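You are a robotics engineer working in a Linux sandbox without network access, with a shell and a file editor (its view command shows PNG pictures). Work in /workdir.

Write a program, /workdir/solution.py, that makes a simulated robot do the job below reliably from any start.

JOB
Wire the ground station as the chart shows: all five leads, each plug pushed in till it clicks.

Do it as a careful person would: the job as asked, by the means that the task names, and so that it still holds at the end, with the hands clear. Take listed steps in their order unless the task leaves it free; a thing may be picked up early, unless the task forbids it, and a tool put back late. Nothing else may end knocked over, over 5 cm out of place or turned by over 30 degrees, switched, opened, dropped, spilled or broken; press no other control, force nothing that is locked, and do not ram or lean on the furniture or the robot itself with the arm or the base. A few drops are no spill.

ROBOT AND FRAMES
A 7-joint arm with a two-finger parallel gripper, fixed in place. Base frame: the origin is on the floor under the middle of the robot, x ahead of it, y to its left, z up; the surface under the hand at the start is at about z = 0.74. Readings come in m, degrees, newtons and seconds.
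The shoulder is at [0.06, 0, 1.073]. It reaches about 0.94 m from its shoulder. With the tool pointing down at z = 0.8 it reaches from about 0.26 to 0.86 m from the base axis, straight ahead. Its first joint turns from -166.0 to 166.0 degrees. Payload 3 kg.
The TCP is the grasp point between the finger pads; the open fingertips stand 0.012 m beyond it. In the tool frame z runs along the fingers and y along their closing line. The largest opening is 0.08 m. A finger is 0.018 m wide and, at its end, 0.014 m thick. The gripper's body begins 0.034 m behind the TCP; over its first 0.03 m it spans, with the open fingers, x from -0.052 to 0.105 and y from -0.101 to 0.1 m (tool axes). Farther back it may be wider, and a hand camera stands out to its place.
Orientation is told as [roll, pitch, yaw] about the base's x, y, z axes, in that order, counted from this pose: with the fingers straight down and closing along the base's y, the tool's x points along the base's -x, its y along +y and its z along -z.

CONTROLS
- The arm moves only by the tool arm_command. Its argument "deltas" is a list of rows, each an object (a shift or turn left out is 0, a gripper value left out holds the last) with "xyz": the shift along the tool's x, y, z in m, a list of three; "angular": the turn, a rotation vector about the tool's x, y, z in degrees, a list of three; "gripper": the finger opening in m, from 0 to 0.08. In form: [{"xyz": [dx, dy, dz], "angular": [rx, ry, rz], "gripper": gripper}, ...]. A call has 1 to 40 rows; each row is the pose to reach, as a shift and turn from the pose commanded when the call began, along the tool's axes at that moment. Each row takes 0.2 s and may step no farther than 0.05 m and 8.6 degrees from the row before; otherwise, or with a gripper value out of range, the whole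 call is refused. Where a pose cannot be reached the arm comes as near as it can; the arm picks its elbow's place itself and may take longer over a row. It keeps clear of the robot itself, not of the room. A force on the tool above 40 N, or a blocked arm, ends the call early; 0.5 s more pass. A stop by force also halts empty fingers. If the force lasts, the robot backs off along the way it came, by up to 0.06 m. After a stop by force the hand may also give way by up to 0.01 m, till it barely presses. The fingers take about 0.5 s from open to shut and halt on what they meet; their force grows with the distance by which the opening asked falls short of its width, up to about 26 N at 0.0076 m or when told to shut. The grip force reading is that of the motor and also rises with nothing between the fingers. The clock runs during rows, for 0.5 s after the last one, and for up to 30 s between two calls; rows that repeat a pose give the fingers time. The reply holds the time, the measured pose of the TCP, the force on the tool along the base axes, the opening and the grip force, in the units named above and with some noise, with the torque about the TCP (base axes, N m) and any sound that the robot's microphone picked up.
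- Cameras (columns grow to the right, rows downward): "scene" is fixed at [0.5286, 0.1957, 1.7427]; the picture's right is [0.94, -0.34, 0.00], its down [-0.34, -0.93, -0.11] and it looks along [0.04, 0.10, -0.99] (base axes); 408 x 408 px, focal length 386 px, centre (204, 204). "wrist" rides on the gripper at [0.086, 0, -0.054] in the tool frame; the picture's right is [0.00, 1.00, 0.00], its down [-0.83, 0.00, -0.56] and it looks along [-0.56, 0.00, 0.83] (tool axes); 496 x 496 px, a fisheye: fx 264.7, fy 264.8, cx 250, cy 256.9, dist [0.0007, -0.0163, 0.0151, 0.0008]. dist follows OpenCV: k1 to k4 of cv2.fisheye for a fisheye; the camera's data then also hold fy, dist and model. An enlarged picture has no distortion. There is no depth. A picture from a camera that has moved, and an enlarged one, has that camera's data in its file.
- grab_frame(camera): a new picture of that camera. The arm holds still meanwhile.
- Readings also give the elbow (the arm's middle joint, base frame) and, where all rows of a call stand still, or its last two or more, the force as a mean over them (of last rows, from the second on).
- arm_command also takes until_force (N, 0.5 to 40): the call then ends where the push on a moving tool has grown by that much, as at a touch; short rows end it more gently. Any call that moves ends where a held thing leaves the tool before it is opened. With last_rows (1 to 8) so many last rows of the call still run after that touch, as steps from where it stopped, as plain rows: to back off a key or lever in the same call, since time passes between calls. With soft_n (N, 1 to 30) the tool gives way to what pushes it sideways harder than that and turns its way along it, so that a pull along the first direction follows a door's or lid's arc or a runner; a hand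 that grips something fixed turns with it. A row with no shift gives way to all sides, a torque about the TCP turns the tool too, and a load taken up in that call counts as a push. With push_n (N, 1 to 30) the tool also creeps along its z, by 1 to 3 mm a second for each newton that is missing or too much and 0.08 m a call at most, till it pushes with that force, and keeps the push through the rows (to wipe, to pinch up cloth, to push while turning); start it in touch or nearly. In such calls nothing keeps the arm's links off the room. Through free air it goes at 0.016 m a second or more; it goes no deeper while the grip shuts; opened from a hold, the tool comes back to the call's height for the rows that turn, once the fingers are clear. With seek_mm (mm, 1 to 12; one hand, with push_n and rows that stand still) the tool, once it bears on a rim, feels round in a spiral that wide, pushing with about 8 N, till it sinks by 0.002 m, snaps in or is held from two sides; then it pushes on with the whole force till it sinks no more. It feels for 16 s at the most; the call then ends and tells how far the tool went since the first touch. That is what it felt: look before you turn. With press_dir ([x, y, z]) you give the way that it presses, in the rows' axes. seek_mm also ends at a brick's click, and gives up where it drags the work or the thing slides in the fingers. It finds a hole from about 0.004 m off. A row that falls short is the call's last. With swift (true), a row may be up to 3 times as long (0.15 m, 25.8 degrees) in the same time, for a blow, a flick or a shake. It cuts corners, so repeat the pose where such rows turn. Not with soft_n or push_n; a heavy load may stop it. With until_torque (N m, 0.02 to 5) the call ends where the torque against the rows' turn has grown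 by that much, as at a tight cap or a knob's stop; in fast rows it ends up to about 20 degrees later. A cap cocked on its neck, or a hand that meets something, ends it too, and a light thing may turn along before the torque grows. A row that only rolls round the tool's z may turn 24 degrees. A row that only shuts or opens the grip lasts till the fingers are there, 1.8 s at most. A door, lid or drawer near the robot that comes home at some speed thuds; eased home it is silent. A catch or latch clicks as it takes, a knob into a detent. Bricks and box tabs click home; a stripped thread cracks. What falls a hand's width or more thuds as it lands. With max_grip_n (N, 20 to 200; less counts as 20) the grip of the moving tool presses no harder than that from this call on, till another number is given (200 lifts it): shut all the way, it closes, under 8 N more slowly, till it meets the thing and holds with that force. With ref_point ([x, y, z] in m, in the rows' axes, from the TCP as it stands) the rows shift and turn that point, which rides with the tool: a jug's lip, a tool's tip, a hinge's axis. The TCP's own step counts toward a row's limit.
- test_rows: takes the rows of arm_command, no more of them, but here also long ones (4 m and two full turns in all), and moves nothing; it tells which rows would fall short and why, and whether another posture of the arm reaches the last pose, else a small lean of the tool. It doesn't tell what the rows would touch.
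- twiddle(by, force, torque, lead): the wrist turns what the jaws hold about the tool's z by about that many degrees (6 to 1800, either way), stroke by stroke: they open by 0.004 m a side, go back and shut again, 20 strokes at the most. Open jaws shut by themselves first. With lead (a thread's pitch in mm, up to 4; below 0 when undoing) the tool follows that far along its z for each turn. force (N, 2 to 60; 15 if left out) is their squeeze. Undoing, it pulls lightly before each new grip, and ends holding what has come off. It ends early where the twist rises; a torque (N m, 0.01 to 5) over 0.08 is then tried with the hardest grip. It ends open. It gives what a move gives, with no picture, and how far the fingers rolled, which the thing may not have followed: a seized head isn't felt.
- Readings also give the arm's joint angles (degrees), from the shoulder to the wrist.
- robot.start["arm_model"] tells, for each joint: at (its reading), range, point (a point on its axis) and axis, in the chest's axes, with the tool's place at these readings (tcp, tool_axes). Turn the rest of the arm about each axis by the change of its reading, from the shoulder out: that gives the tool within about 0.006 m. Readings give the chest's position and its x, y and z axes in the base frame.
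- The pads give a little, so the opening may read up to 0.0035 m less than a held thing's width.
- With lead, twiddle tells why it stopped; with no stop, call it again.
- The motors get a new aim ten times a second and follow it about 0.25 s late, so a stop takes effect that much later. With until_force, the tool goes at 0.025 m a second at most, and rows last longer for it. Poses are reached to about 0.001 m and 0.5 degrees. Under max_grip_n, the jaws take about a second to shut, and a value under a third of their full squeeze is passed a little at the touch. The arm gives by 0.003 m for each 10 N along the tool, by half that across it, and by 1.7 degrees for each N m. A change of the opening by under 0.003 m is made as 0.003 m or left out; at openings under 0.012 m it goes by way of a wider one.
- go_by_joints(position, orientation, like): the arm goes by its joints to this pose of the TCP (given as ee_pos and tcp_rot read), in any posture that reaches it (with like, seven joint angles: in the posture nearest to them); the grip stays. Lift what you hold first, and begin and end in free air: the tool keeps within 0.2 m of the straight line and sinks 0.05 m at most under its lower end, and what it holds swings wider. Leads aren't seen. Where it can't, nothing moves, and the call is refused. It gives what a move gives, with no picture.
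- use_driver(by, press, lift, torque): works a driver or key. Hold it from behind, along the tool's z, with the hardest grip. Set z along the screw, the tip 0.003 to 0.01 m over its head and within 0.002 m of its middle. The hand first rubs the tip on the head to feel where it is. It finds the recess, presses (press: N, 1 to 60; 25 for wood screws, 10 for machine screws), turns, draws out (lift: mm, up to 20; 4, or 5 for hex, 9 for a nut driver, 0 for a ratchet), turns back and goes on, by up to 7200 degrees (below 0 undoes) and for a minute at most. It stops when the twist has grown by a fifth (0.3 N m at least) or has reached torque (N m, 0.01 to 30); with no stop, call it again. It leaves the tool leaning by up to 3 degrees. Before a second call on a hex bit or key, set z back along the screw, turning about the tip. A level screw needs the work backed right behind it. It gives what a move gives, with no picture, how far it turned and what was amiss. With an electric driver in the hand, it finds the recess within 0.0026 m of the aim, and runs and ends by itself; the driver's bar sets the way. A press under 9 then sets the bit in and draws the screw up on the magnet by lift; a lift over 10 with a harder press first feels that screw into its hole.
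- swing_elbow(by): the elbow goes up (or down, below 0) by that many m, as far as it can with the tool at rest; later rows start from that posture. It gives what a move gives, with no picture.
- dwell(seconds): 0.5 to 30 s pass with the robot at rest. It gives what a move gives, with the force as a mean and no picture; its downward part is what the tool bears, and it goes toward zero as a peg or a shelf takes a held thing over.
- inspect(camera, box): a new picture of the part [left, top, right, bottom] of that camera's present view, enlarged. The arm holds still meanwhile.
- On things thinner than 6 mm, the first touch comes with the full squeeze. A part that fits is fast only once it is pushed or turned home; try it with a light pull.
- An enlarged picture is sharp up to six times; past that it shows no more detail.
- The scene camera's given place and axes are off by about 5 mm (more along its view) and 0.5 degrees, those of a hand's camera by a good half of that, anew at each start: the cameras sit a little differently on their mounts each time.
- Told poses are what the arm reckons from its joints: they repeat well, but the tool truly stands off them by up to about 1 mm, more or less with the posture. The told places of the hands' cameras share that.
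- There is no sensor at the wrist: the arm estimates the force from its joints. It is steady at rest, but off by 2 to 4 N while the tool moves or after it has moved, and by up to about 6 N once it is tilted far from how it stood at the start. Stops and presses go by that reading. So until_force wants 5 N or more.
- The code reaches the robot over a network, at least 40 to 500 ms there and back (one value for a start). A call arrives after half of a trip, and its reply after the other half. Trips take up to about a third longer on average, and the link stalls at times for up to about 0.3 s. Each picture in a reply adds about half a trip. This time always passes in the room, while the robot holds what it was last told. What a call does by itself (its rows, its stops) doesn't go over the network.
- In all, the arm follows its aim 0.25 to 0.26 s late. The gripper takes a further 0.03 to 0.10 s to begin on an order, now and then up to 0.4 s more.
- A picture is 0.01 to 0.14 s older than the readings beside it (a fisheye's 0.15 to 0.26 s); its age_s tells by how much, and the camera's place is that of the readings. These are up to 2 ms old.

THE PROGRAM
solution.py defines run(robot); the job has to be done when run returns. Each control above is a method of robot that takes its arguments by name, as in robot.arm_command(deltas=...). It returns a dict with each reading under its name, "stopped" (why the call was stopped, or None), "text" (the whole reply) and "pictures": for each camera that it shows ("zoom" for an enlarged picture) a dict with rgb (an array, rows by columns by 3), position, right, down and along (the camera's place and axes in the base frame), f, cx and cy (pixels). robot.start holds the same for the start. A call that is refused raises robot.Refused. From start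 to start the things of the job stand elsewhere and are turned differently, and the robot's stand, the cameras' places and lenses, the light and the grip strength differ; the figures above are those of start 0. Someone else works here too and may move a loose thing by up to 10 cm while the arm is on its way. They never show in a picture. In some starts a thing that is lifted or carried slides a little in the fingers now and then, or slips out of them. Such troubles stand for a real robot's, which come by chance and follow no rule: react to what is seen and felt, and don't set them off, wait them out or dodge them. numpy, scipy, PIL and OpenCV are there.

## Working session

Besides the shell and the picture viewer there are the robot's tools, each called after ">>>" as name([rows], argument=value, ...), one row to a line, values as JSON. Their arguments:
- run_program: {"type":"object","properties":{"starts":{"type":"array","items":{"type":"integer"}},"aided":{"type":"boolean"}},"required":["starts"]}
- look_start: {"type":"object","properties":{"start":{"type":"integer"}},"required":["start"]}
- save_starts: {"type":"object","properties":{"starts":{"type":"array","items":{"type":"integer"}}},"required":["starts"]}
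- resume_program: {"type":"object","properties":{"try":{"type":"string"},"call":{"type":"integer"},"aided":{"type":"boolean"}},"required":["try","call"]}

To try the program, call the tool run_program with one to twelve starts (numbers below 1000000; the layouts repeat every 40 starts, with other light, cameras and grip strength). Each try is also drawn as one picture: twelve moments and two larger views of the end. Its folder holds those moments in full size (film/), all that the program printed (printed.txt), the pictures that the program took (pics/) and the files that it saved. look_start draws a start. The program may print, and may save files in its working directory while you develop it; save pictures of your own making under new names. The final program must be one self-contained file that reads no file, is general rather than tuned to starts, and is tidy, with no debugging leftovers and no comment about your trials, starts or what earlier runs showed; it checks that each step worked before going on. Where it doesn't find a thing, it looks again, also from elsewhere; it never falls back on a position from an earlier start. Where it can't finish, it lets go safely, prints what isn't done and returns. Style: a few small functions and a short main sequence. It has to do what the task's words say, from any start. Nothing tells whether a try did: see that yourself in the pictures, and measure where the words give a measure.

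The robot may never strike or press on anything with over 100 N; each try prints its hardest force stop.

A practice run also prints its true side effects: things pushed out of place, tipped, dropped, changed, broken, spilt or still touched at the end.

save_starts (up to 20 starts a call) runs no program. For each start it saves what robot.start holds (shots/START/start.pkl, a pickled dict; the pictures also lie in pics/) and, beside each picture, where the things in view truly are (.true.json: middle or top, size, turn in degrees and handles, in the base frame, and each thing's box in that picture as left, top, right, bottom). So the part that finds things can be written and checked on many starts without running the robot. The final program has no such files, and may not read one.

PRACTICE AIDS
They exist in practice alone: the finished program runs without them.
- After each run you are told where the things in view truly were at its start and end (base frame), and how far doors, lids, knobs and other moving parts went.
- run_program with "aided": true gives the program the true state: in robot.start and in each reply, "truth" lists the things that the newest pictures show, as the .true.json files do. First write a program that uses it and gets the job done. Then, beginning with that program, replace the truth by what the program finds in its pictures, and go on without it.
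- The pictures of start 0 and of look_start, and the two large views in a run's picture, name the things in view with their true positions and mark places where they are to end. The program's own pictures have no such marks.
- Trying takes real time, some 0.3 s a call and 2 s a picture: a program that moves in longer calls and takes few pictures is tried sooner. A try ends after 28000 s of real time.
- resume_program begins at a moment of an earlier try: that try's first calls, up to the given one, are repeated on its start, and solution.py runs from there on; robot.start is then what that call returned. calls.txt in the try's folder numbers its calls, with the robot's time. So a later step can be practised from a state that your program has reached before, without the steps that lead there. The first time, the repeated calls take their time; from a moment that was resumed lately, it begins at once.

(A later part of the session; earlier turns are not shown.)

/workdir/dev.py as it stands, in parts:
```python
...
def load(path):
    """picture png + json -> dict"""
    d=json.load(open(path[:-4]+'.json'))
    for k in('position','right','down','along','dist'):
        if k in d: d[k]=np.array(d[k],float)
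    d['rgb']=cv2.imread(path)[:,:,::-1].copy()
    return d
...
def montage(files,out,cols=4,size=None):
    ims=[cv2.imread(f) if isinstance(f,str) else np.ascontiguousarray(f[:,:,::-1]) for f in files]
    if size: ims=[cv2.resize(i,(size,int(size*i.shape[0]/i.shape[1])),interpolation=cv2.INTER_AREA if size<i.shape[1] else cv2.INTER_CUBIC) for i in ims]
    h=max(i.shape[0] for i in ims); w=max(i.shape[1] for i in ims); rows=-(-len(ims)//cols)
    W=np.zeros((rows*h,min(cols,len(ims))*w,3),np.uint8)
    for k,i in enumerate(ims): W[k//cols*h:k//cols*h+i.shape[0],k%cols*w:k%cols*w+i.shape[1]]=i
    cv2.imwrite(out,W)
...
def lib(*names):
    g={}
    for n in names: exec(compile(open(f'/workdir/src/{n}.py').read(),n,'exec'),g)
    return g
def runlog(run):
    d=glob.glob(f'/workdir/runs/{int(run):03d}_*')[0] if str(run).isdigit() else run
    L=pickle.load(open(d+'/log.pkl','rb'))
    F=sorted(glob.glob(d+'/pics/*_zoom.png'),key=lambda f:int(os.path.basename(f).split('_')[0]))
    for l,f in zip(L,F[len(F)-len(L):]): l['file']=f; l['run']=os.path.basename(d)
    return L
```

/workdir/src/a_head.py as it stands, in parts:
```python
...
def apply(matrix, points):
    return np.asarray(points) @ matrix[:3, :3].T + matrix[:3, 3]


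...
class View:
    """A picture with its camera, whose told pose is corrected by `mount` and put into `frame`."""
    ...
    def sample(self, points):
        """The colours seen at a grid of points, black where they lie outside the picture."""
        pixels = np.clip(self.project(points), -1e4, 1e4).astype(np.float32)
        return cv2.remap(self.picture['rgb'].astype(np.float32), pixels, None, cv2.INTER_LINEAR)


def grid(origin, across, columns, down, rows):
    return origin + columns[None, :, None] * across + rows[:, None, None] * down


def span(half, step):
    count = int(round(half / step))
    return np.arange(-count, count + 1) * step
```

```bash
cd /workdir; cat src/c_station.py src/d_survey.py src/dbg.py src/aided1.py dev.py
```

```text
# ---------------------------------------------------------------- finding the station

def box_colours(rgb):
    """How much each pixel looks like the top of each of the four boxes."""
    red, green, blue = np.moveaxis(rgb, -1, 0)
    total = red + green + blue + 30
    seen = total > 45
    plain = ramp(blue / (np.maximum(red, green) + 5), 0.75, 0.9) * seen
    return {'red': ramp((red - np.maximum(green, blue)) / total, 0.15, 0.3),
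            'green': ramp((green - np.maximum(red, blue)) / total, 0.02, 0.07),
            'grey': plain * ramp(total, 620, 520),
            'black': plain * ramp(total, 450, 330)}


def box_stencil(colour, yaw, step):
    """Weights that reward a box's colour on its top and punish it just behind and beside it."""
    offsets = span(0.3, step)
    local = grid(0, X, offsets, Y, offsets) @ euler('z', yaw) + (0.228, 0, 0)
    left, right = BOXES[colour]
    beyond = np.maximum(np.maximum(left - local[..., 0], local[..., 0] - right),
                        local[..., 1] - BOX_DEPTH)
    top = (beyond < 0) & (local[..., 1] > 0)
    rim = (beyond > 0) & (beyond < 0.03) & (local[..., 1] > 0)
    if colour in ('red', 'green'):
        return (top / top.sum() - 0.7 * rim / rim.sum()).astype(np.float32)
    return (0.4 * top / top.sum()).astype(np.float32)


def find_boxes(views, centre, half, step, yaws):
    """The score and frame of the best match of the row of boxes, facing the robot."""
    points = grid(np.array([*centre[:2], TABLE + BOX_TOP]), X, span(half, step), Y, span(half, step))
    looks = [box_colours(view.sample(points)) for view in views]
    maps = {colour: np.mean([look[colour] for look in looks], 0, np.float32) for colour in BOXES}
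    best = (0, None)
    for yaw in yaws:
        turn = euler('z', yaw)
        score = sum(cv2.filter2D(maps[colour], -1, box_stencil(colour, yaw, step),
                                 borderType=cv2.BORDER_CONSTANT) for colour in BOXES)
        score[points @ turn[:, 1] < 0.3] = 0
        if score.max() > best[0]:
            middle = points[np.unravel_index(score.argmax(), score.shape)]
            best = (score.max(), pose(middle - turn @ (0.228, 0, BOX_TOP), turn))
    return best


def mouth(socket):
    return np.array([socket.x, 0, SOCKET_Z])


def bezel_match(view, socket, reach, step):
    """How well the socket's white bezel fits at each shift within `reach` on the boxes' front."""
    width, height = socket.kind.bezel
    across, down = span(width / 2 + 2 * MM, step)[None], span(height / 2 + 2 * MM, step)[:, None]
    outside = (np.hypot(across, down) - width / 2 if socket.kind.round
               else np.maximum(abs(across) - width / 2, abs(down) - height / 2))
    bezel = ramp(outside, 0.3 * MM, -0.3 * MM) * ramp(outside, -3.6 * MM, -2.8 * MM)
    front = view.sample(grid(mouth(socket), X, span(across.max() + reach, step),
                             Z, span(down.max() + reach, step)))
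    return cv2.matchTemplate(front.min(2), bezel.astype(np.float32), cv2.TM_CCOEFF_NORMED)


def peak(score, step):
    """Where a map of shifts peaks, between its cells, as a shift on the boxes' front."""
    row, column = np.clip(np.unravel_index(score.argmax(), score.shape), 1, len(score) - 2)
    fine = [0.5 * (a - c) / min(a - 2 * b + c, -1e-6)
            for a, b, c in (score[row, column - 1:column + 2], score[row - 1:row + 2, column])]
    across, up = (np.array([column, row]) + np.clip(fine, -1, 1) - len(score) // 2) * step
    return across * X + up * Z


def sight_sockets(view, sockets, reach):
    """(socket, picture, pixel) for each of the sockets whose bezel shows clearly."""
    shift = peak(sum(np.maximum(bezel_match(view, socket, reach, 0.5 * MM), 0) ** 2
                     for socket in sockets), 0.5 * MM)
    near = View(view.picture, np.linalg.inv(pose(-shift) @ view.camera
                                            @ np.linalg.inv(View(view.picture).camera)))
    scores = [(socket, bezel_match(near, socket, 4 * MM, 0.2 * MM)) for socket in sockets]
    return [(socket, view.picture, near.project(mouth(socket) + peak(score, 0.2 * MM)))
            for socket, score in scores if score.max() > 0.78]


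def adjust(arm, sightings):
    """Fits the station's frame and the camera's mount to the sightings; gives the misfit."""
    def unpack(x):
        frame = arm.frame @ pose(x[:3] * MM, euler('z', x[3]))
        return frame, pose(x[4:7] * MM, Rotation.from_rotvec(x[7:], degrees=True).as_matrix())

    def misfit(x):
        frame, mount = unpack(x)
        errors = []
        for socket, picture, pixel in sightings:
            view = View(picture, frame, mount)
            scale = np.linalg.norm(mouth(socket) - view.eye) / picture['f'] / MM
            errors += list((view.project(mouth(socket)) - pixel) * scale)
        known = [(frame[2, 3] - TABLE) / MM, x[3] / 5, *(x[:2] / 30), *(x[4:7] / 4), *(x[7:] / 0.4)]
        return np.array(errors + [0.2 * value for value in known])

    fit = least_squares(misfit, np.zeros(10), loss='soft_l1', f_scale=0.4, diff_step=None)
    frame, arm.mount = unpack(fit.x)
    arm.set_frame(frame)
    return np.sqrt(np.mean(fit.fun[:2 * len(sightings)] ** 2)) * MM


def survey(arm):
    """Looks at the sockets from several sides, to fix their places and the camera's mount."""
    arm.move(hand((0.225, -0.12, 0.24)), rest=2, grip=0.08)
    whole = View(arm.robot.grab_frame(camera='wrist')['pictures']['wrist'])
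    yaw = np.degrees(np.arctan2(arm.frame[1, 0], arm.frame[0, 0]))
    score, frame = find_boxes([whole], apply(arm.frame, (0.228, 0, 0)), 0.36, 0.004,
                              yaw + np.arange(-12, 13))
    if score < 1.3:
        return False
    arm.set_frame(frame)
    sightings = []
    for x, heading, lean in [(0.225, 0, 25), (0.06, 0, 25), (0.06, 25, 0), (0.06, -25, 0),
                             (0.19, 25, 0), (0.27, -25, 0), (0.39, 0, 25), (0.39, 25, 5),
                             (0.39, -25, 5)]:
        place = (x, 0, 0.09 + 0.001 * lean) - 0.055 * euler('z', heading) @ Y
        arm.move(hand(place, heading, lean), rest=2)
        sockets = [socket for socket in SOCKETS if abs(socket.x - x) < 0.09]
        view = arm.look([corners(mouth(socket), (0.015, 0, 0.015)) for socket in sockets])
        sightings += sight_sockets(view, sockets, 0.008 if len(sightings) > 4 else 0.02)
        error = adjust(arm, sightings) if sightings else np.inf
    return len(sightings) >= 16 and error < 0.5 * MM


def find_station(arm):
    """Sets the arm's frame to the station's; looks again from higher up and round about."""
    robot, start = arm.robot, arm.measured
    views = [View(picture) for picture in robot.start['pictures'].values()]
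    for swing in (0, -40, 40, None):
        score, frame = max((find_boxes(some, (0.2, 0), 0.95, 0.008, range(-180, 180, 4))
                            for some in (views, views[:1], views[1:])), key=lambda found: found[0])
        if score > 1.0:
            arm.set_frame(frame)
            if survey(arm):
                return True
        if swing is not None:
            lookout = pose(0.08 * Z, euler('z', swing)) @ start
            arm.move(shifted(arm.command, 0.1 * Z), np.linalg.inv(arm.frame) @ lookout, rest=2)
            views = [View(robot.grab_frame(camera=name)['pictures'][name])
                     for name in ('scene', 'wrist')]
    return False


# ---- development only
import pickle, time
LOG=[]; _look=Arm.look; _send=Arm.send; _adjust=adjust; _sight=sight_sockets
def _truth(arm,T):
    out=[]
    for t in T or []:
        if 'plug' in t['name']:
            yaw=np.degrees(np.arctan2(arm.frame[1,0],arm.frame[0,0]))
            out.append(dict(colour=t['name'].split()[0],c=apply(np.linalg.inv(arm.frame),t['centre']),heading=(t['yaw']-yaw+180)%360-180,tilt=t['tilt'],size=t['size']))
    return out
class Spy:
    def __init__(s,robot): s._r=robot; s.start=robot.start; s.Refused=robot.Refused; s.n=0; s.truth=None; s.arm=None
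    def __getattr__(s,name):
        def call(**kw):
            r=getattr(s._r,name)(**kw); s.n+=1
            if r.get('pictures'): s.truth=r.get('truth')
            return r
        return call
def look(arm,points):
    import sys
    v=_look(arm,points)
    LOG.append(dict(n=arm.robot.n,tag=sys._getframe(1).f_code.co_name,frame=arm.frame.copy(),mount=arm.mount.copy(),tool=arm.measured,gap=arm.gap,truth=_truth(arm,arm.robot.truth),note=dict(NOTE)))
    return v
NOTE={}
Arm.look=look
def send(arm,path,grip=None,**o):
    ok=_send(arm,path,grip,**o)
    st=arm.reading['stopped']
    if st and 'as much as was asked' not in st: print('   !! call',arm.robot.n,st[:150],arm.reading['wrist_force'])
    elif ok and np.linalg.norm(arm.measured[:3,3]-path[-1][:3,3])>0.009: print('   !! short',arm.robot.n,arm.measured[:3,3]-path[-1][:3,3],arm.reading['text'].splitlines()[-1][:150])
    return ok
Arm.send=send
def adjust(arm,s):
    e=_adjust(arm,s); NOTE['cal']=(len(s),e); return e
def dump():
    pickle.dump(LOG,open('log.pkl','wb'))
np.set_printoptions(suppress=True,precision=4,legacy='1.25')
def block(x,y,z,step=0.004):
    return np.stack(np.meshgrid(*[np.linspace(a,b,max(1,int(np.ceil((b-a)/step))+1)) for a,b in (x,y,z)]),-1).reshape(-1,3)
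BODY=np.vstack([block((-.021,.021),(-.102,.102),(-.034,-.034)),block((-.052,-.029),(-.017,.017),(-.046,-.046)),block((.075,.109),(-.013,.013),(-.051,-.051)),block((-.009,.009),(-.028,.028),(.012,.012))])
def clear(tool):
    p=apply(tool,BODY)
    return not ((p[:,0]>-0.028)&(p[:,0]<0.484)&(p[:,1]>-0.003)&(p[:,2]<BOX_TOP+0.0015)).any()
def reach_lean(arm,p):
    q=apply(arm.frame,p); return max(0,(np.hypot(q[0]-0.06,q[1])-0.782)/0.0032)
def scan(arm):
    T={}
    xs=[0.02,0.155,0.29,0.42]
    for x in (xs if arm.command[0,3]<0.22 else xs[::-1]):
        arm.move(hand((x,-0.07,0.195),0,-15),rest=1,step=0.045,grip=0.06)
        arm.look([(x-0.17,-0.14,0),(x+0.17,-0.14,0),(x,-0.31,0),(x,0.03,0)])
        for t in LOG[-1]['truth']: T[(t['colour'],*(t['c']*500).round())]=t
    NOTE['scan']=NOTE.get('scan',0)+1
    return list(T.values())
def run(robot):
    robot=Spy(robot); arm=Arm(robot); t0=time.time()
    try: main(arm)
    finally: dump(); print('real',round(time.time()-t0))
def main(arm):
    ok=find_station(arm)
    print('station',ok,NOTE['cal'][0],'%.2f'%(NOTE['cal'][1]*1e3),'z %.1f'%((arm.frame[2,3]-TABLE)*1e3),'yaw %.2f'%np.degrees(np.arctan2(arm.frame[1,0],arm.frame[0,0])),'mount',(arm.mount[:3,3]*1e3).round(1),Rotation.from_matrix(arm.mount[:3,:3]).as_rotvec(degrees=True).round(2))
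    NOTE['done']=()
    for i in (0,9,8,1,3,6,4,7,5,2):
        s=SOCKETS[i]; k=s.kind; NOTE['socket']=i
        T=[t for t in scan(arm) if t['colour']==s.colour and abs(t['size'][0]-k.width)<0.0015 and t['c'][2]<0.025]
        if not T: print(i,'none'); continue
        t=min(T,key=lambda t:abs(t['c'][0]-s.x)); h=t['heading']; flip=abs(h)>100
        if flip: h=(h+360)%360-180
        d=euler('z',h)@Y; L=k.body+k.nose+RELIEF
        body=t['c']+d*(L/2-k.nose-k.body/2)
        msg='%d %s x %4d y %4d h %4d%s t %d'%(i,s.colour[:3],body[0]*1e3,body[1]*1e3,h,' FLIP' if flip else '',t['tilt'])
        g=body*(1,1,0)-0.001*d
        l0=max(reach_lean(arm,g),reach_lean(arm,(s.x,-0.016,0)))
        zz=lambda l:0.012*np.cos(np.radians(l))+0.009*np.sin(np.radians(l))+0.0006
        C=[(abs(m)/10+l/4,h+m,l) for m in range(-40,41,5) for l in (l0,max(l0,6),max(l0,11),18) if clear(hand(g+zz(l)*Z,h+m,l))]
        if not C: print(msg,'TOO NEAR'); continue
        _,th,LEAN=min(C); msg+=' mis %d lean %d'%(th-h,LEAN)
        op=k.width+0.012+0.03*abs(np.sin(np.radians(th-h)))
        arm.move(hand(g+0.07*Z,th,LEAN),grip=op,rest=1,step=0.04)
        NOTE['stage']='pre'; arm.look(corners(body,(0.04,0.04,0)))
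        arm.move(hand(g+0.028*Z,th,LEAN)); arm.trim(hand(g+0.028*Z,th,LEAN),0.0007)
        ok=arm.move(shifted(arm.command,(zz(LEAN)-0.028)*Z),step=0.002,until_force=9)
        zt=arm.measured[2,3]; ft=arm.reading['wrist_force'][2]
        arm.move(arm.command,grip=0) or arm.move(arm.command,grip=0)
        inhand=apply(np.linalg.inv(arm.measured),body*(1,1,0)+k.height/2*Z)
        msg+=' | z %+.1f%s f %.0f gap %+.1f grip %.0f'%((zt-zz(LEAN))*1e3,'' if ok else 'S',ft,(arm.gap-k.width)*1e3,arm.reading['finger_force'])
        R=hand((0,0,0),0,LEAN); off=apply(R,inhand*(1,0,1))+(k.body/2+k.nose)*Y
        goal=hand(mouth(s)-off,0,LEAN)
        arm.move(shifted(arm.command,0.05*Z),hand((s.x,-0.10,0.063),0,LEAN-10),rest=1,step=0.02)
        NOTE['stage']='hand'; NOTE['inhand']=inhand; NOTE['lean']=LEAN; arm.look(corners(apply(arm.measured,inhand),(0.02,0.028,0.008)))
        tt=[t for t in LOG[-1]['truth'] if t['colour']==s.colour and np.linalg.norm(t['c']-arm.measured[:3,3])<0.03]
        if tt: msg+=' slip %s %d'%(((apply(np.linalg.inv(arm.measured),tt[0]['c'])-inhand)*1e3-(L/2-k.nose-k.body/2)*1e3*X).round().astype(int),tt[0]['tilt']-100)
        arm.move(shifted(goal,(0,-0.025,0.017)),shifted(goal,(0,-0.004,0)),step=0.015); arm.trim(shifted(goal,(0,-0.004,0)))
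        NOTE['stage']='near'; arm.look(corners(mouth(s),(0.02,0.02,0.012)))
        arm.heard=[]
        ok=arm.move(shifted(arm.command,(0.004+k.nose+0.005)*Y),step=0.0015,until_force=21)
        e=(arm.measured[:3,3]-goal[:3,3])*1e3
        print(msg,'|','SNAP' if 'snap' in str(arm.heard) else 'fail','' if ok else 'S','d %+.1f x %.1f z %.1f'%(e[1]-k.nose*1e3,e[0],e[2]))
        if 'snap' in str(arm.heard): NOTE['done']+=(i,)
        if ok: arm.move(shifted(arm.command,(arm.measured[1,3]-arm.command[1,3])*Y))
        arm.move(arm.command,grip=k.width+0.014)
        arm.move(shifted(arm.command,0.045*Z),rest=1)
        NOTE['stage']='after'; arm.look(corners(mouth(s)-0.015*Y,(0.025,0.03,0.012)))
    scan(arm)
import json,pickle,glob,numpy as np,cv2
def load(path):
    """picture png + json -> dict"""
    d=json.load(open(path[:-4]+'.json'))
    for k in('position','right','down','along','dist'):
        if k in d: d[k]=np.array(d[k],float)
    d['rgb']=cv2.imread(path)[:,:,::-1].copy()
    return d
def start(s): return pickle.load(open(f'/workdir/shots/{s}/start.pkl','rb'))
def truth(s):
    T={}
    for c in('scene','wrist'):
        for t in json.load(open(f'/workdir/shots/{s}/pics/000_{c}.true.json'))['things']:
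            T[(t['name'],tuple(t['centre']))]=t
    return list(T.values())
def axes(p): return np.array([p['right'],p['down'],p['along']])
def project(p,X):
    c=(np.asarray(X,float)-p['position'])@axes(p).T
    if p.get('model')=='fisheye':
        r=np.hypot(c[...,0],c[...,1]); t=np.arctan2(r,c[...,2]); k=p['dist']
        td=t*(1+k[0]*t**2+k[1]*t**4+k[2]*t**6+k[3]*t**8); s=td/np.maximum(r,1e-9)
    else: s=1/c[...,2]
    return np.stack([p['cx']+p['f']*c[...,0]*s,p['cy']+p.get('fy',p['f'])*c[...,1]*s],-1)
def ray(p,uv):
    uv=np.asarray(uv,float)
    x=(uv[...,0]-p['cx'])/p['f']; y=(uv[...,1]-p['cy'])/p.get('fy',p['f'])
    if p.get('model')=='fisheye':
        td=np.hypot(x,y); t=td.copy(); k=p['dist']
        for _ in range(10): t=td/(1+k[0]*t**2+k[1]*t**4+k[2]*t**6+k[3]*t**8)
        s=np.sin(t)/np.maximum(td,1e-9); c=np.stack([x*s,y*s,np.cos(t)],-1)
    else:
        c=np.stack([x,y,np.ones_like(x)],-1); c/=np.linalg.norm(c,axis=-1,keepdims=True)
    return c@axes(p)
def onz(p,uv,z):
    d=ray(p,uv); return p['position']+d*((z-p['position'][2])/d[...,2])[...,None]
def save(path,rgb): cv2.imwrite(path,np.ascontiguousarray(rgb[:,:,::-1]))
def montage(files,out,cols=4,size=None):
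    ims=[cv2.imread(f) if isinstance(f,str) else np.ascontiguousarray(f[:,:,::-1]) for f in files]
    if size: ims=[cv2.resize(i,(size,int(size*i.shape[0]/i.shape[1])),interpolation=cv2.INTER_AREA if size<i.shape[1] else cv2.INTER_CUBIC) for i in ims]
    h=max(i.shape[0] for i in ims); w=max(i.shape[1] for i in ims); rows=-(-len(ims)//cols)
    W=np.zeros((rows*h,min(cols,len(ims))*w,3),np.uint8)
    for k,i in enumerate(ims): W[k//cols*h:k//cols*h+i.shape[0],k%cols*w:k%cols*w+i.shape[1]]=i
    cv2.imwrite(out,W)
from scipy.spatial.transform import Rotation as Rot
np.set_printoptions(suppress=True,linewidth=160,legacy='1.25')
def warp(p,c,a,b,w,h,res):
    X=c+(np.arange(w)-(w-1)/2)[None,:,None]*res*a+(np.arange(h)-(h-1)/2)[:,None,None]*res*b
    uv=project(p,X).astype(np.float32)
    return cv2.remap(p['rgb'],uv[...,0],uv[...,1],cv2.INTER_CUBIC)
def fix(p,x):
    A=axes(p); A2=Rot.from_rotvec(x[3:6]).as_matrix().T@A
    return dict(p,position=p['position']+x[:3]@A,right=A2[0],down=A2[1],along=A2[2])
import importlib.util,os
def lib(*names):
    g={}
    for n in names: exec(compile(open(f'/workdir/src/{n}.py').read(),n,'exec'),g)
    return g
def runlog(run):
    d=glob.glob(f'/workdir/runs/{int(run):03d}_*')[0] if str(run).isdigit() else run
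    L=pickle.load(open(d+'/log.pkl','rb'))
    F=sorted(glob.glob(d+'/pics/*_zoom.png'),key=lambda f:int(os.path.basename(f).split('_')[0]))
    for l,f in zip(L,F[len(F)-len(L):]): l['file']=f; l['run']=os.path.basename(d)
    return L
```

```bash
cd /workdir; python3 -c "
from dev import *
fs=[]
for s in (1,15,33):
    L=runlog(f'/workdir/runs/015_start{s}')
    sc=[l for l in L if l['tag']=='scan']
    fs+=[l['file'] for l in sc[:4]]
    print(len(L),cv2.imread(sc[0]['file']).shape)
montage(fs,'tmp/m.png',4,480)
"
```

```text
93 (496, 496, 3)
93 (496, 496, 3)
93 (496, 496, 3)
```

View /workdir/tmp/m.png

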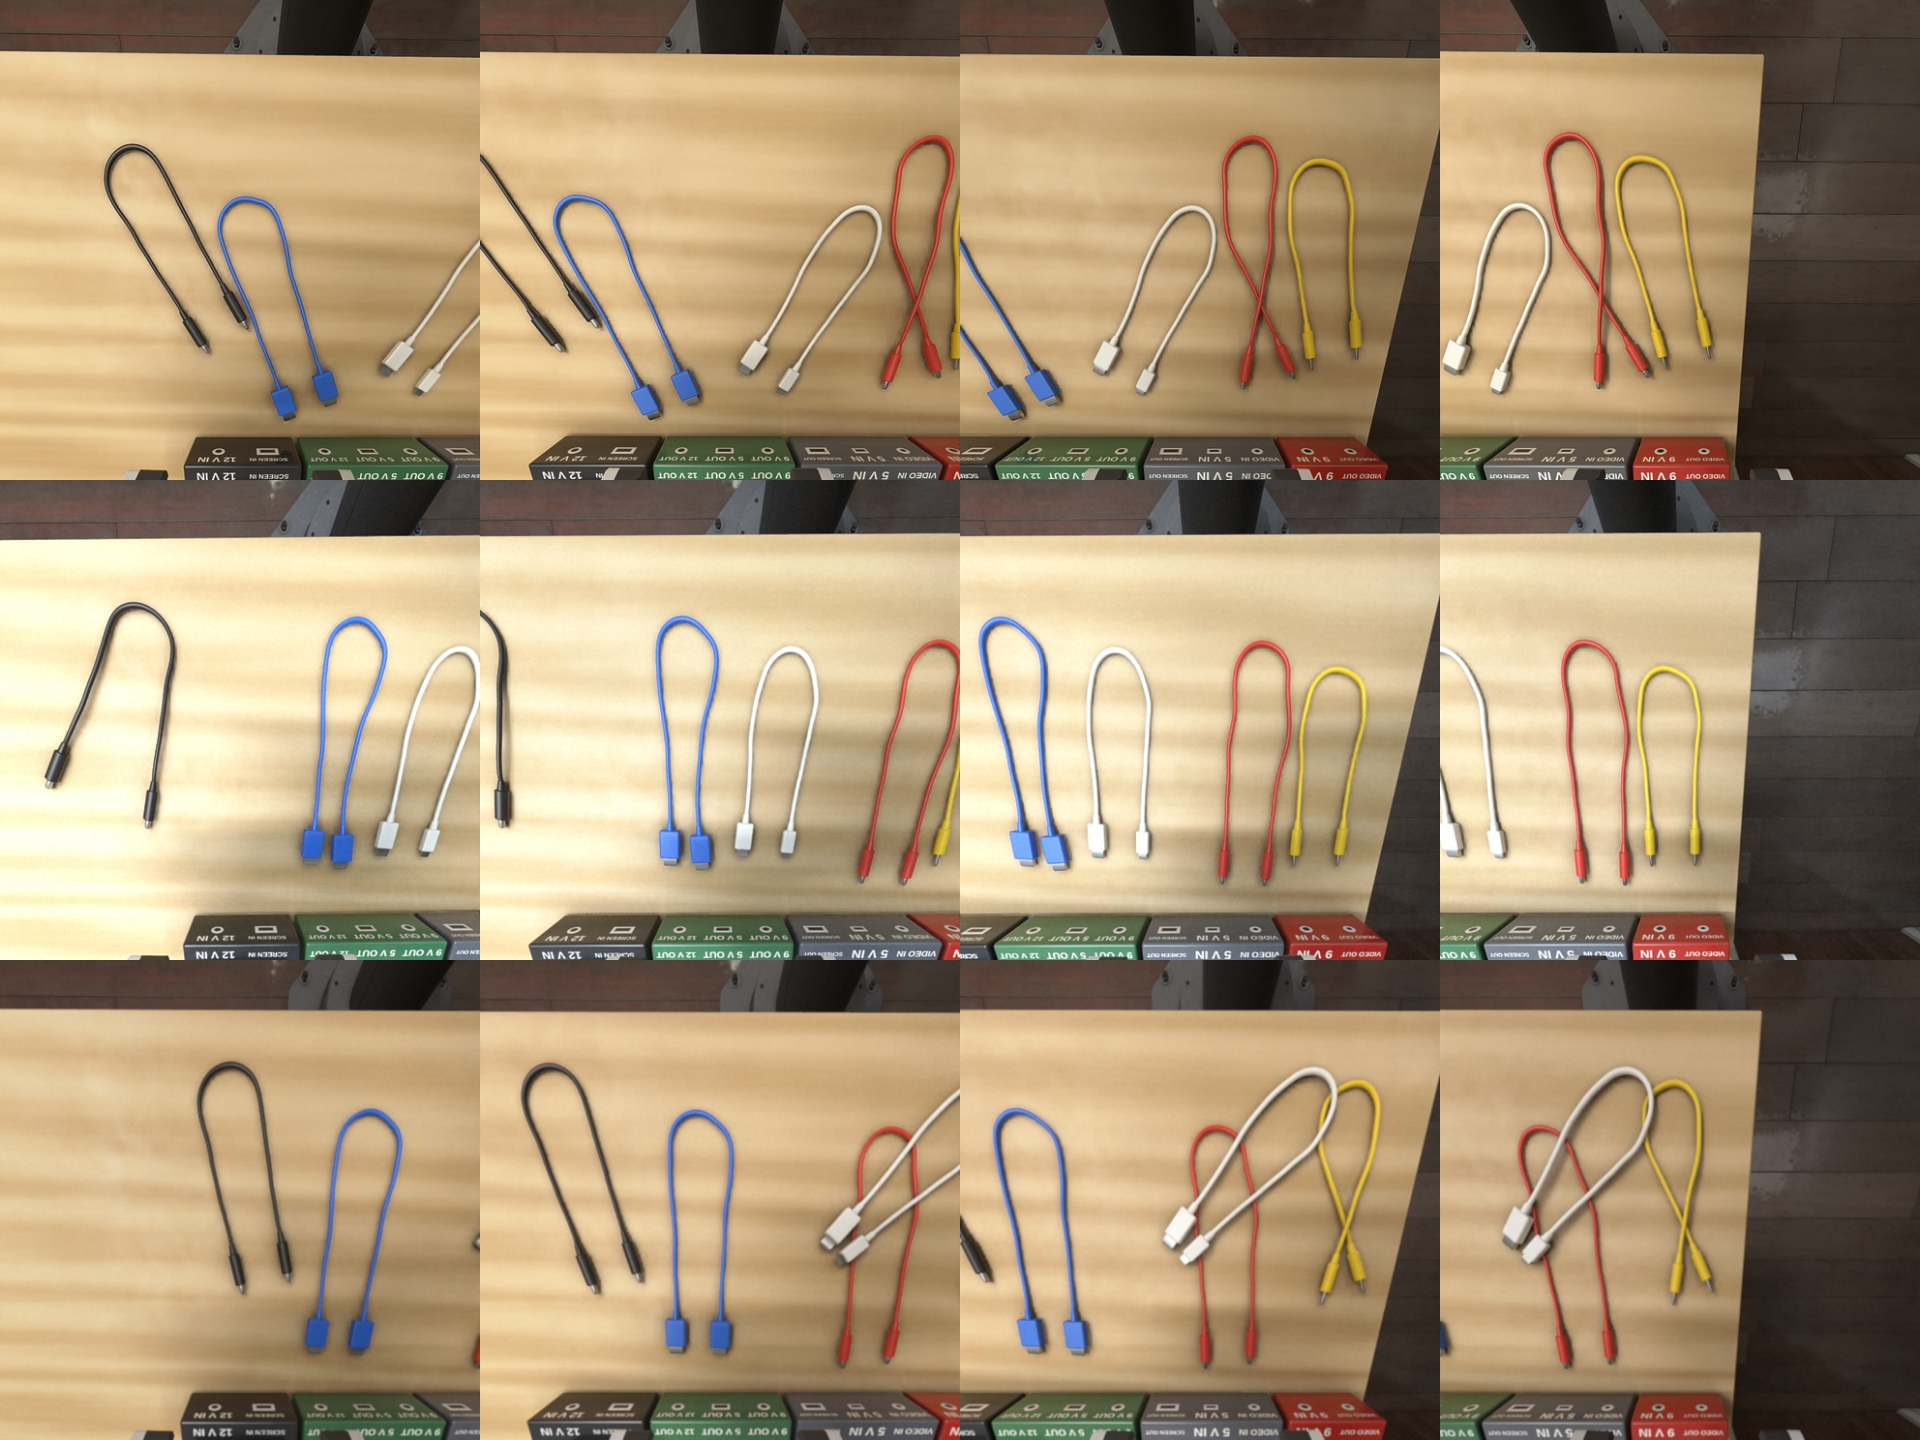

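```bash
cd /workdir; python3 -c "
from dev import *
fs=[]
for s in (1,8,5):
    L=runlog(f'/workdir/runs/015_start{s}')
    sc=[l for l in L if l['tag']=='scan']
    fs+=[l['file'] for l in sc[24:28]]
montage(fs,'tmp/m.png',4,480)
L=runlog('/workdir/runs/015_start5')
fs=[l['file'] for l in L if l['tag']=='main']
montage(fs[:32],'tmp/m2.png',8,240)
"
```

```text
(no output)
```

View /workdir/tmp/m.png

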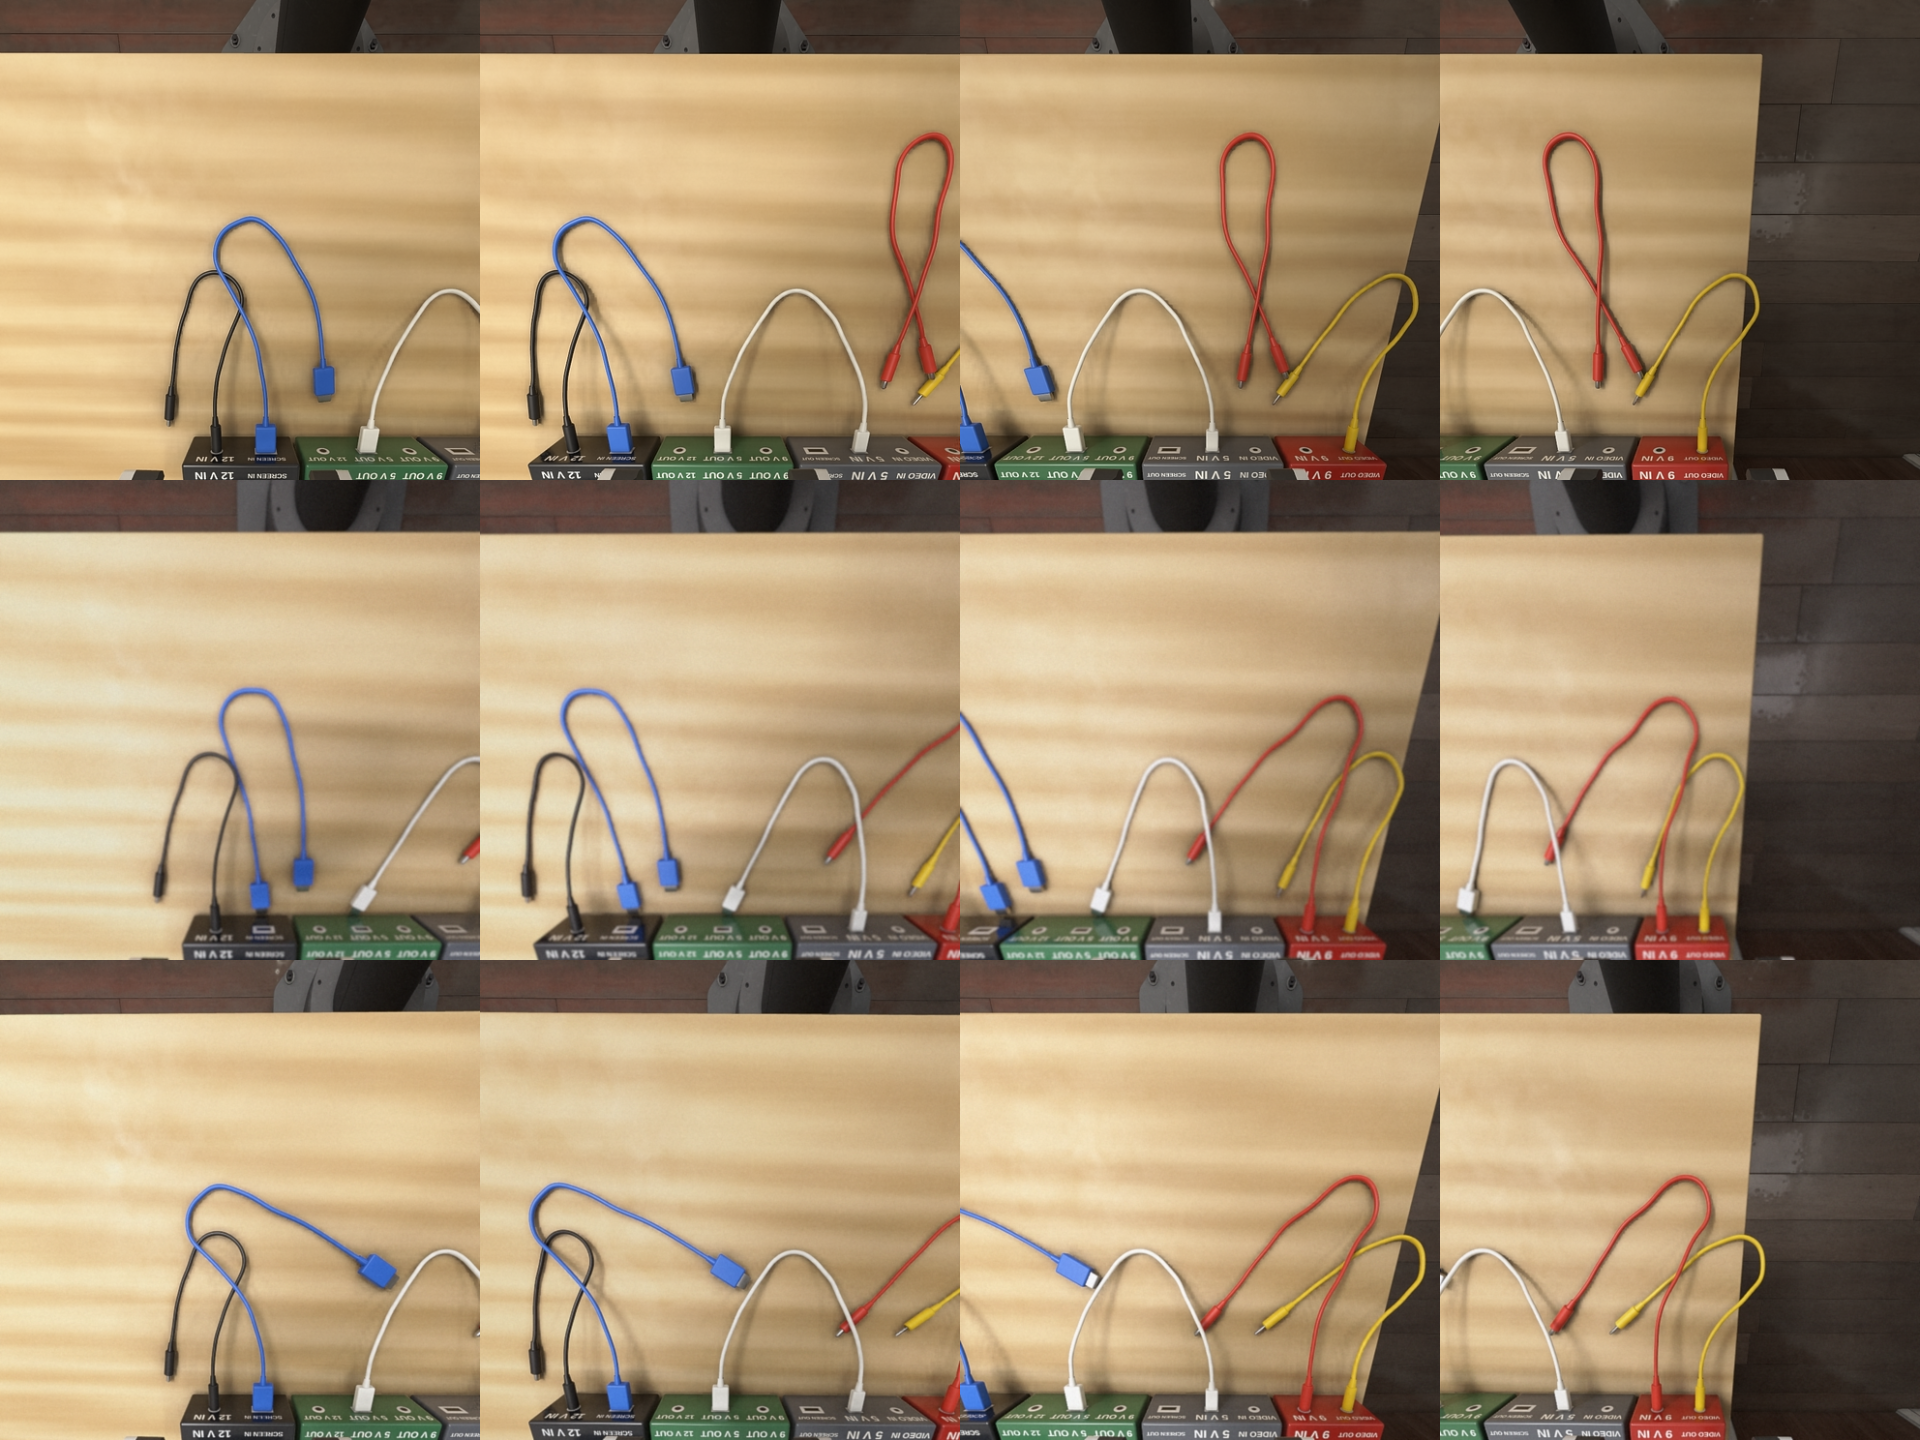

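View /workdir/tmp/m2.png

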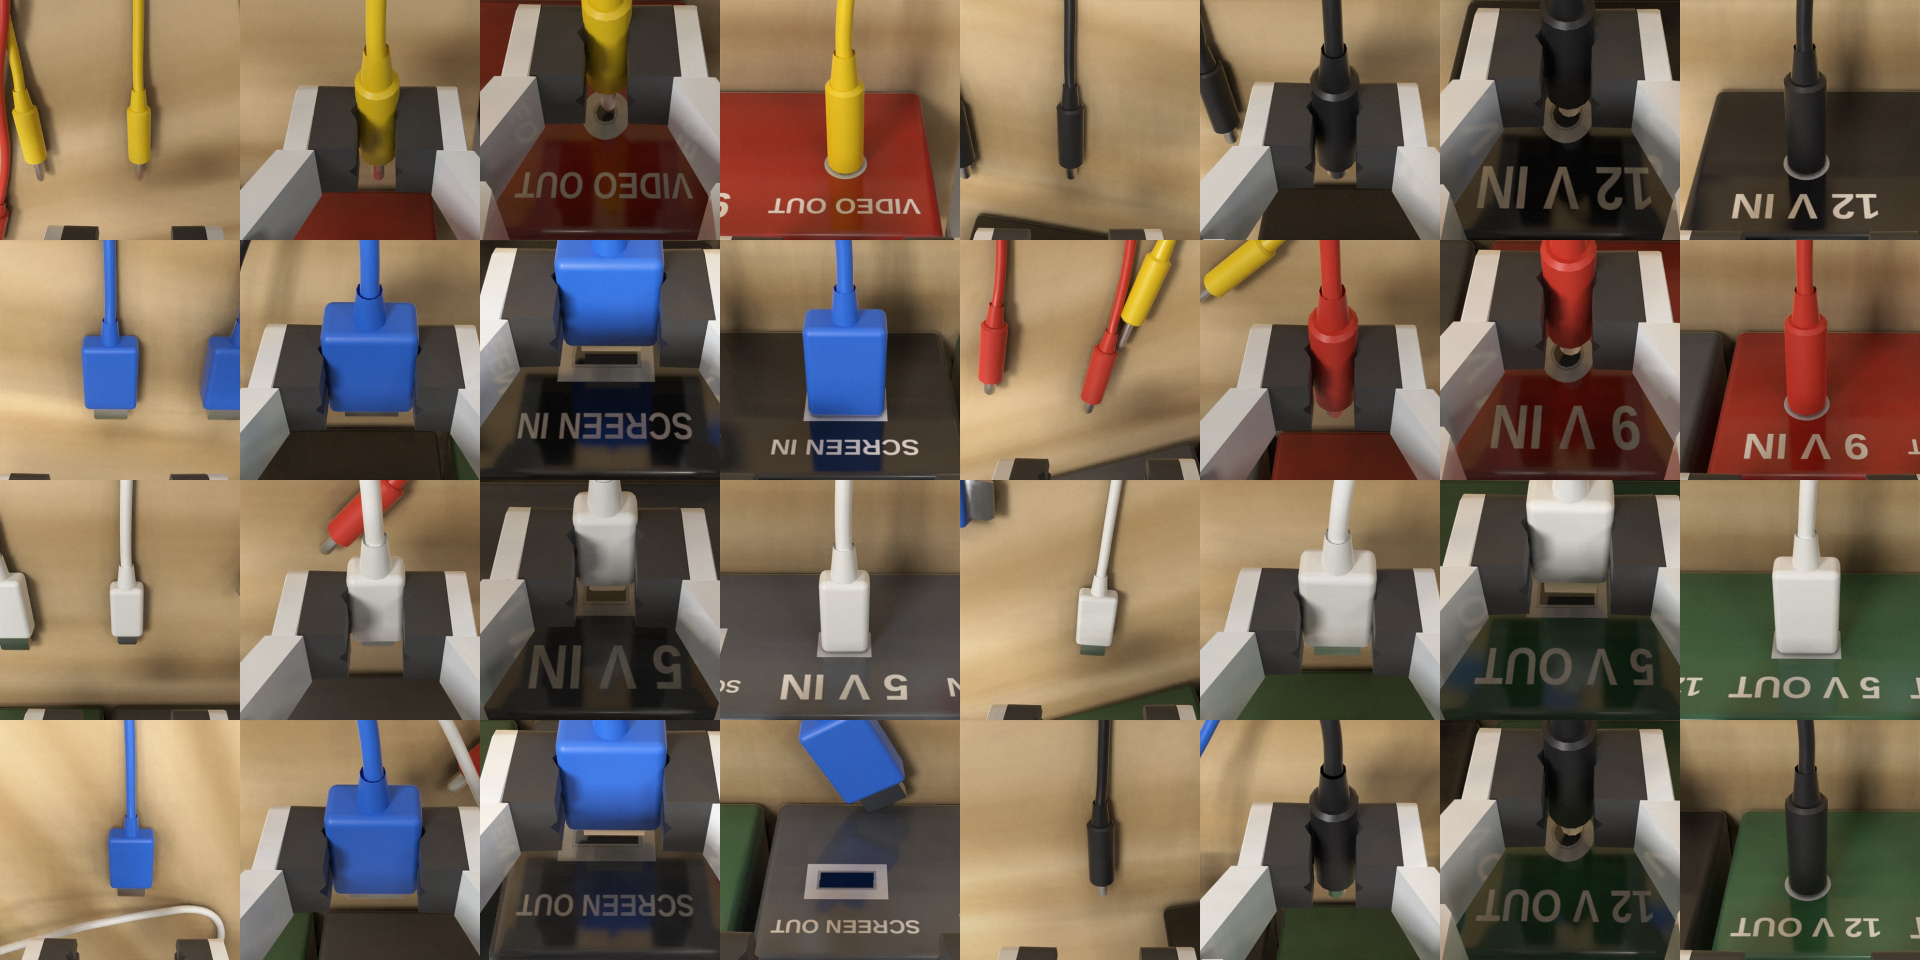

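```bash
cd /workdir; cat > tmp/mid.py <<'E'
from dev import *
g=lib('a_head','b_arm'); globals().update({k:v for k,v in g.items() if k not in('project',)})
ims=[]
for s,exp in ((1,-1.3),(5,1.3),(8,1.4),(15,-1.2),(33,.5),(39,1.8)):
    L=runlog(f'/workdir/runs/015_start{s}')
    out=[]
    for l in L:
        if l['tag']=='main' and l['note']['stage']=='hand':
            v=View(load(l['file']),l['frame'],l['mount'])
            st=0.0001
            P=grid(np.array([0.009,0,0]),Y,span(0.03,st),Z,span(0.014,st))
            im=v.sample(apply(l['tool'],P))
            gr=im.mean(2)
            dx=cv2.Sobel(cv2.GaussianBlur(gr,(0,0),1.5),cv2.CV_32F,1,0)
            yy=np.abs(span(0.03,st)); m=(yy>l['gap']/2+0.003)&(yy<l['gap']/2+0.016)
            a=(dx*m)[60:240]; b=-a[:,::-1]
            sc=[(np.roll(b,k,1)*a).sum() for k in range(-60,61)]
            out.append((np.argmax(sc)-60)*st/2*1e3)
            if len(out)<3: ims.append(im.astype(np.uint8))
    print(s,exp,np.round(out,2),(l['mount'][:3,3]*1e3).round(1))
montage(ims,'tmp/m.png',3)
E
PYTHONPATH=. python3 tmp/mid.py
```

```text
Traceback (most recent call last):
  File "/workdir/tmp/mid.py", line 1, in <module>
    from dev import *
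  File "/workdir/dev.py", line 1, in <module>
    import json,pickle,glob,numpy as np,cv2
ModuleNotFoundError: No module named 'cv2'
```

View /workdir/tmp/m.png

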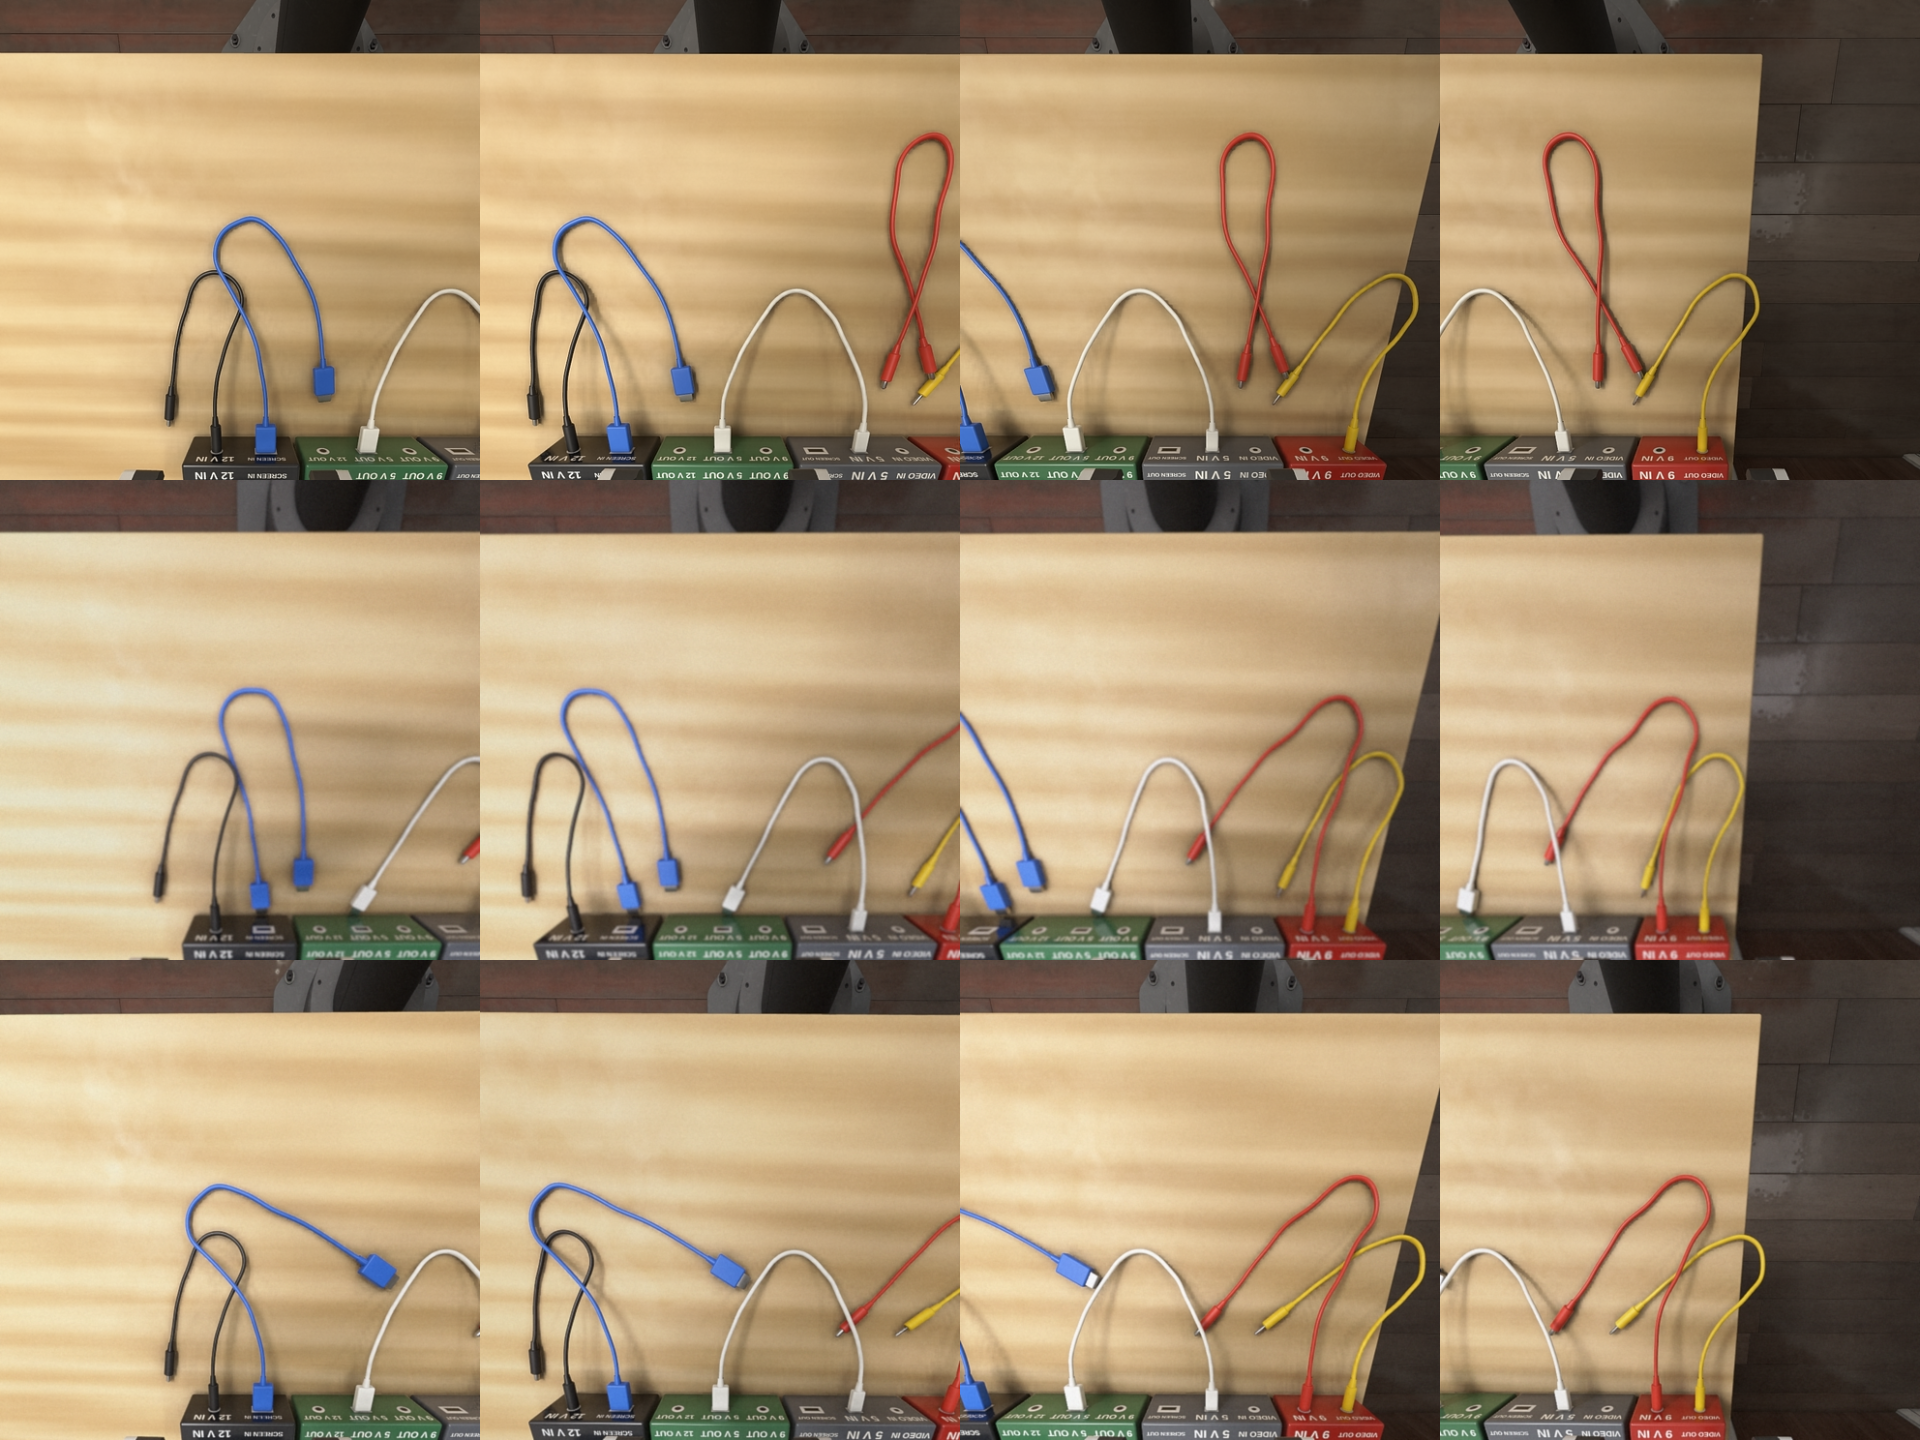

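```bash
cd /workdir; echo $PYTHONPATH; cat > py <<'E'
#!/bin/bash
cd /workdir; PYTHONPATH=/workdir:$PYTHONPATH exec python3 "$@"
E
chmod +x py; ./py tmp/mid.py
```

```text
1 -1.3 [-1.2  -1.4  -1.2  -1.55 -1.6  -1.8  -1.4  -1.55 -1.   -1.55] [ 4.1  0.9 -5. ]
5 1.3 [1.6  1.5  1.5  1.8  1.5  1.55 1.75 1.7  1.75 1.25] [ 3.1 -3.   0.6]
8 1.4 [2.05 1.75 1.85 2.1  2.45 1.95 1.9  1.75 1.85 1.95] [ 2.6 -2.5 -1. ]
15 -1.2 [-0.85 -1.2  -1.2  -1.   -1.2  -0.9  -1.5  -1.2  -0.8  -0.75] [ 2.2 -2.6 -1.8]
33 0.5 [ 0.45  0.5  -0.85  0.75  0.7   0.4  -1.    0.9   0.85  0.45] [-1.7 -1.2 -1.7]
39 1.8 [ 1.95  2.05 -0.55  1.8   1.75  1.75 -0.2   2.15  1.75] [-0.4  2.4 -2.5]
```

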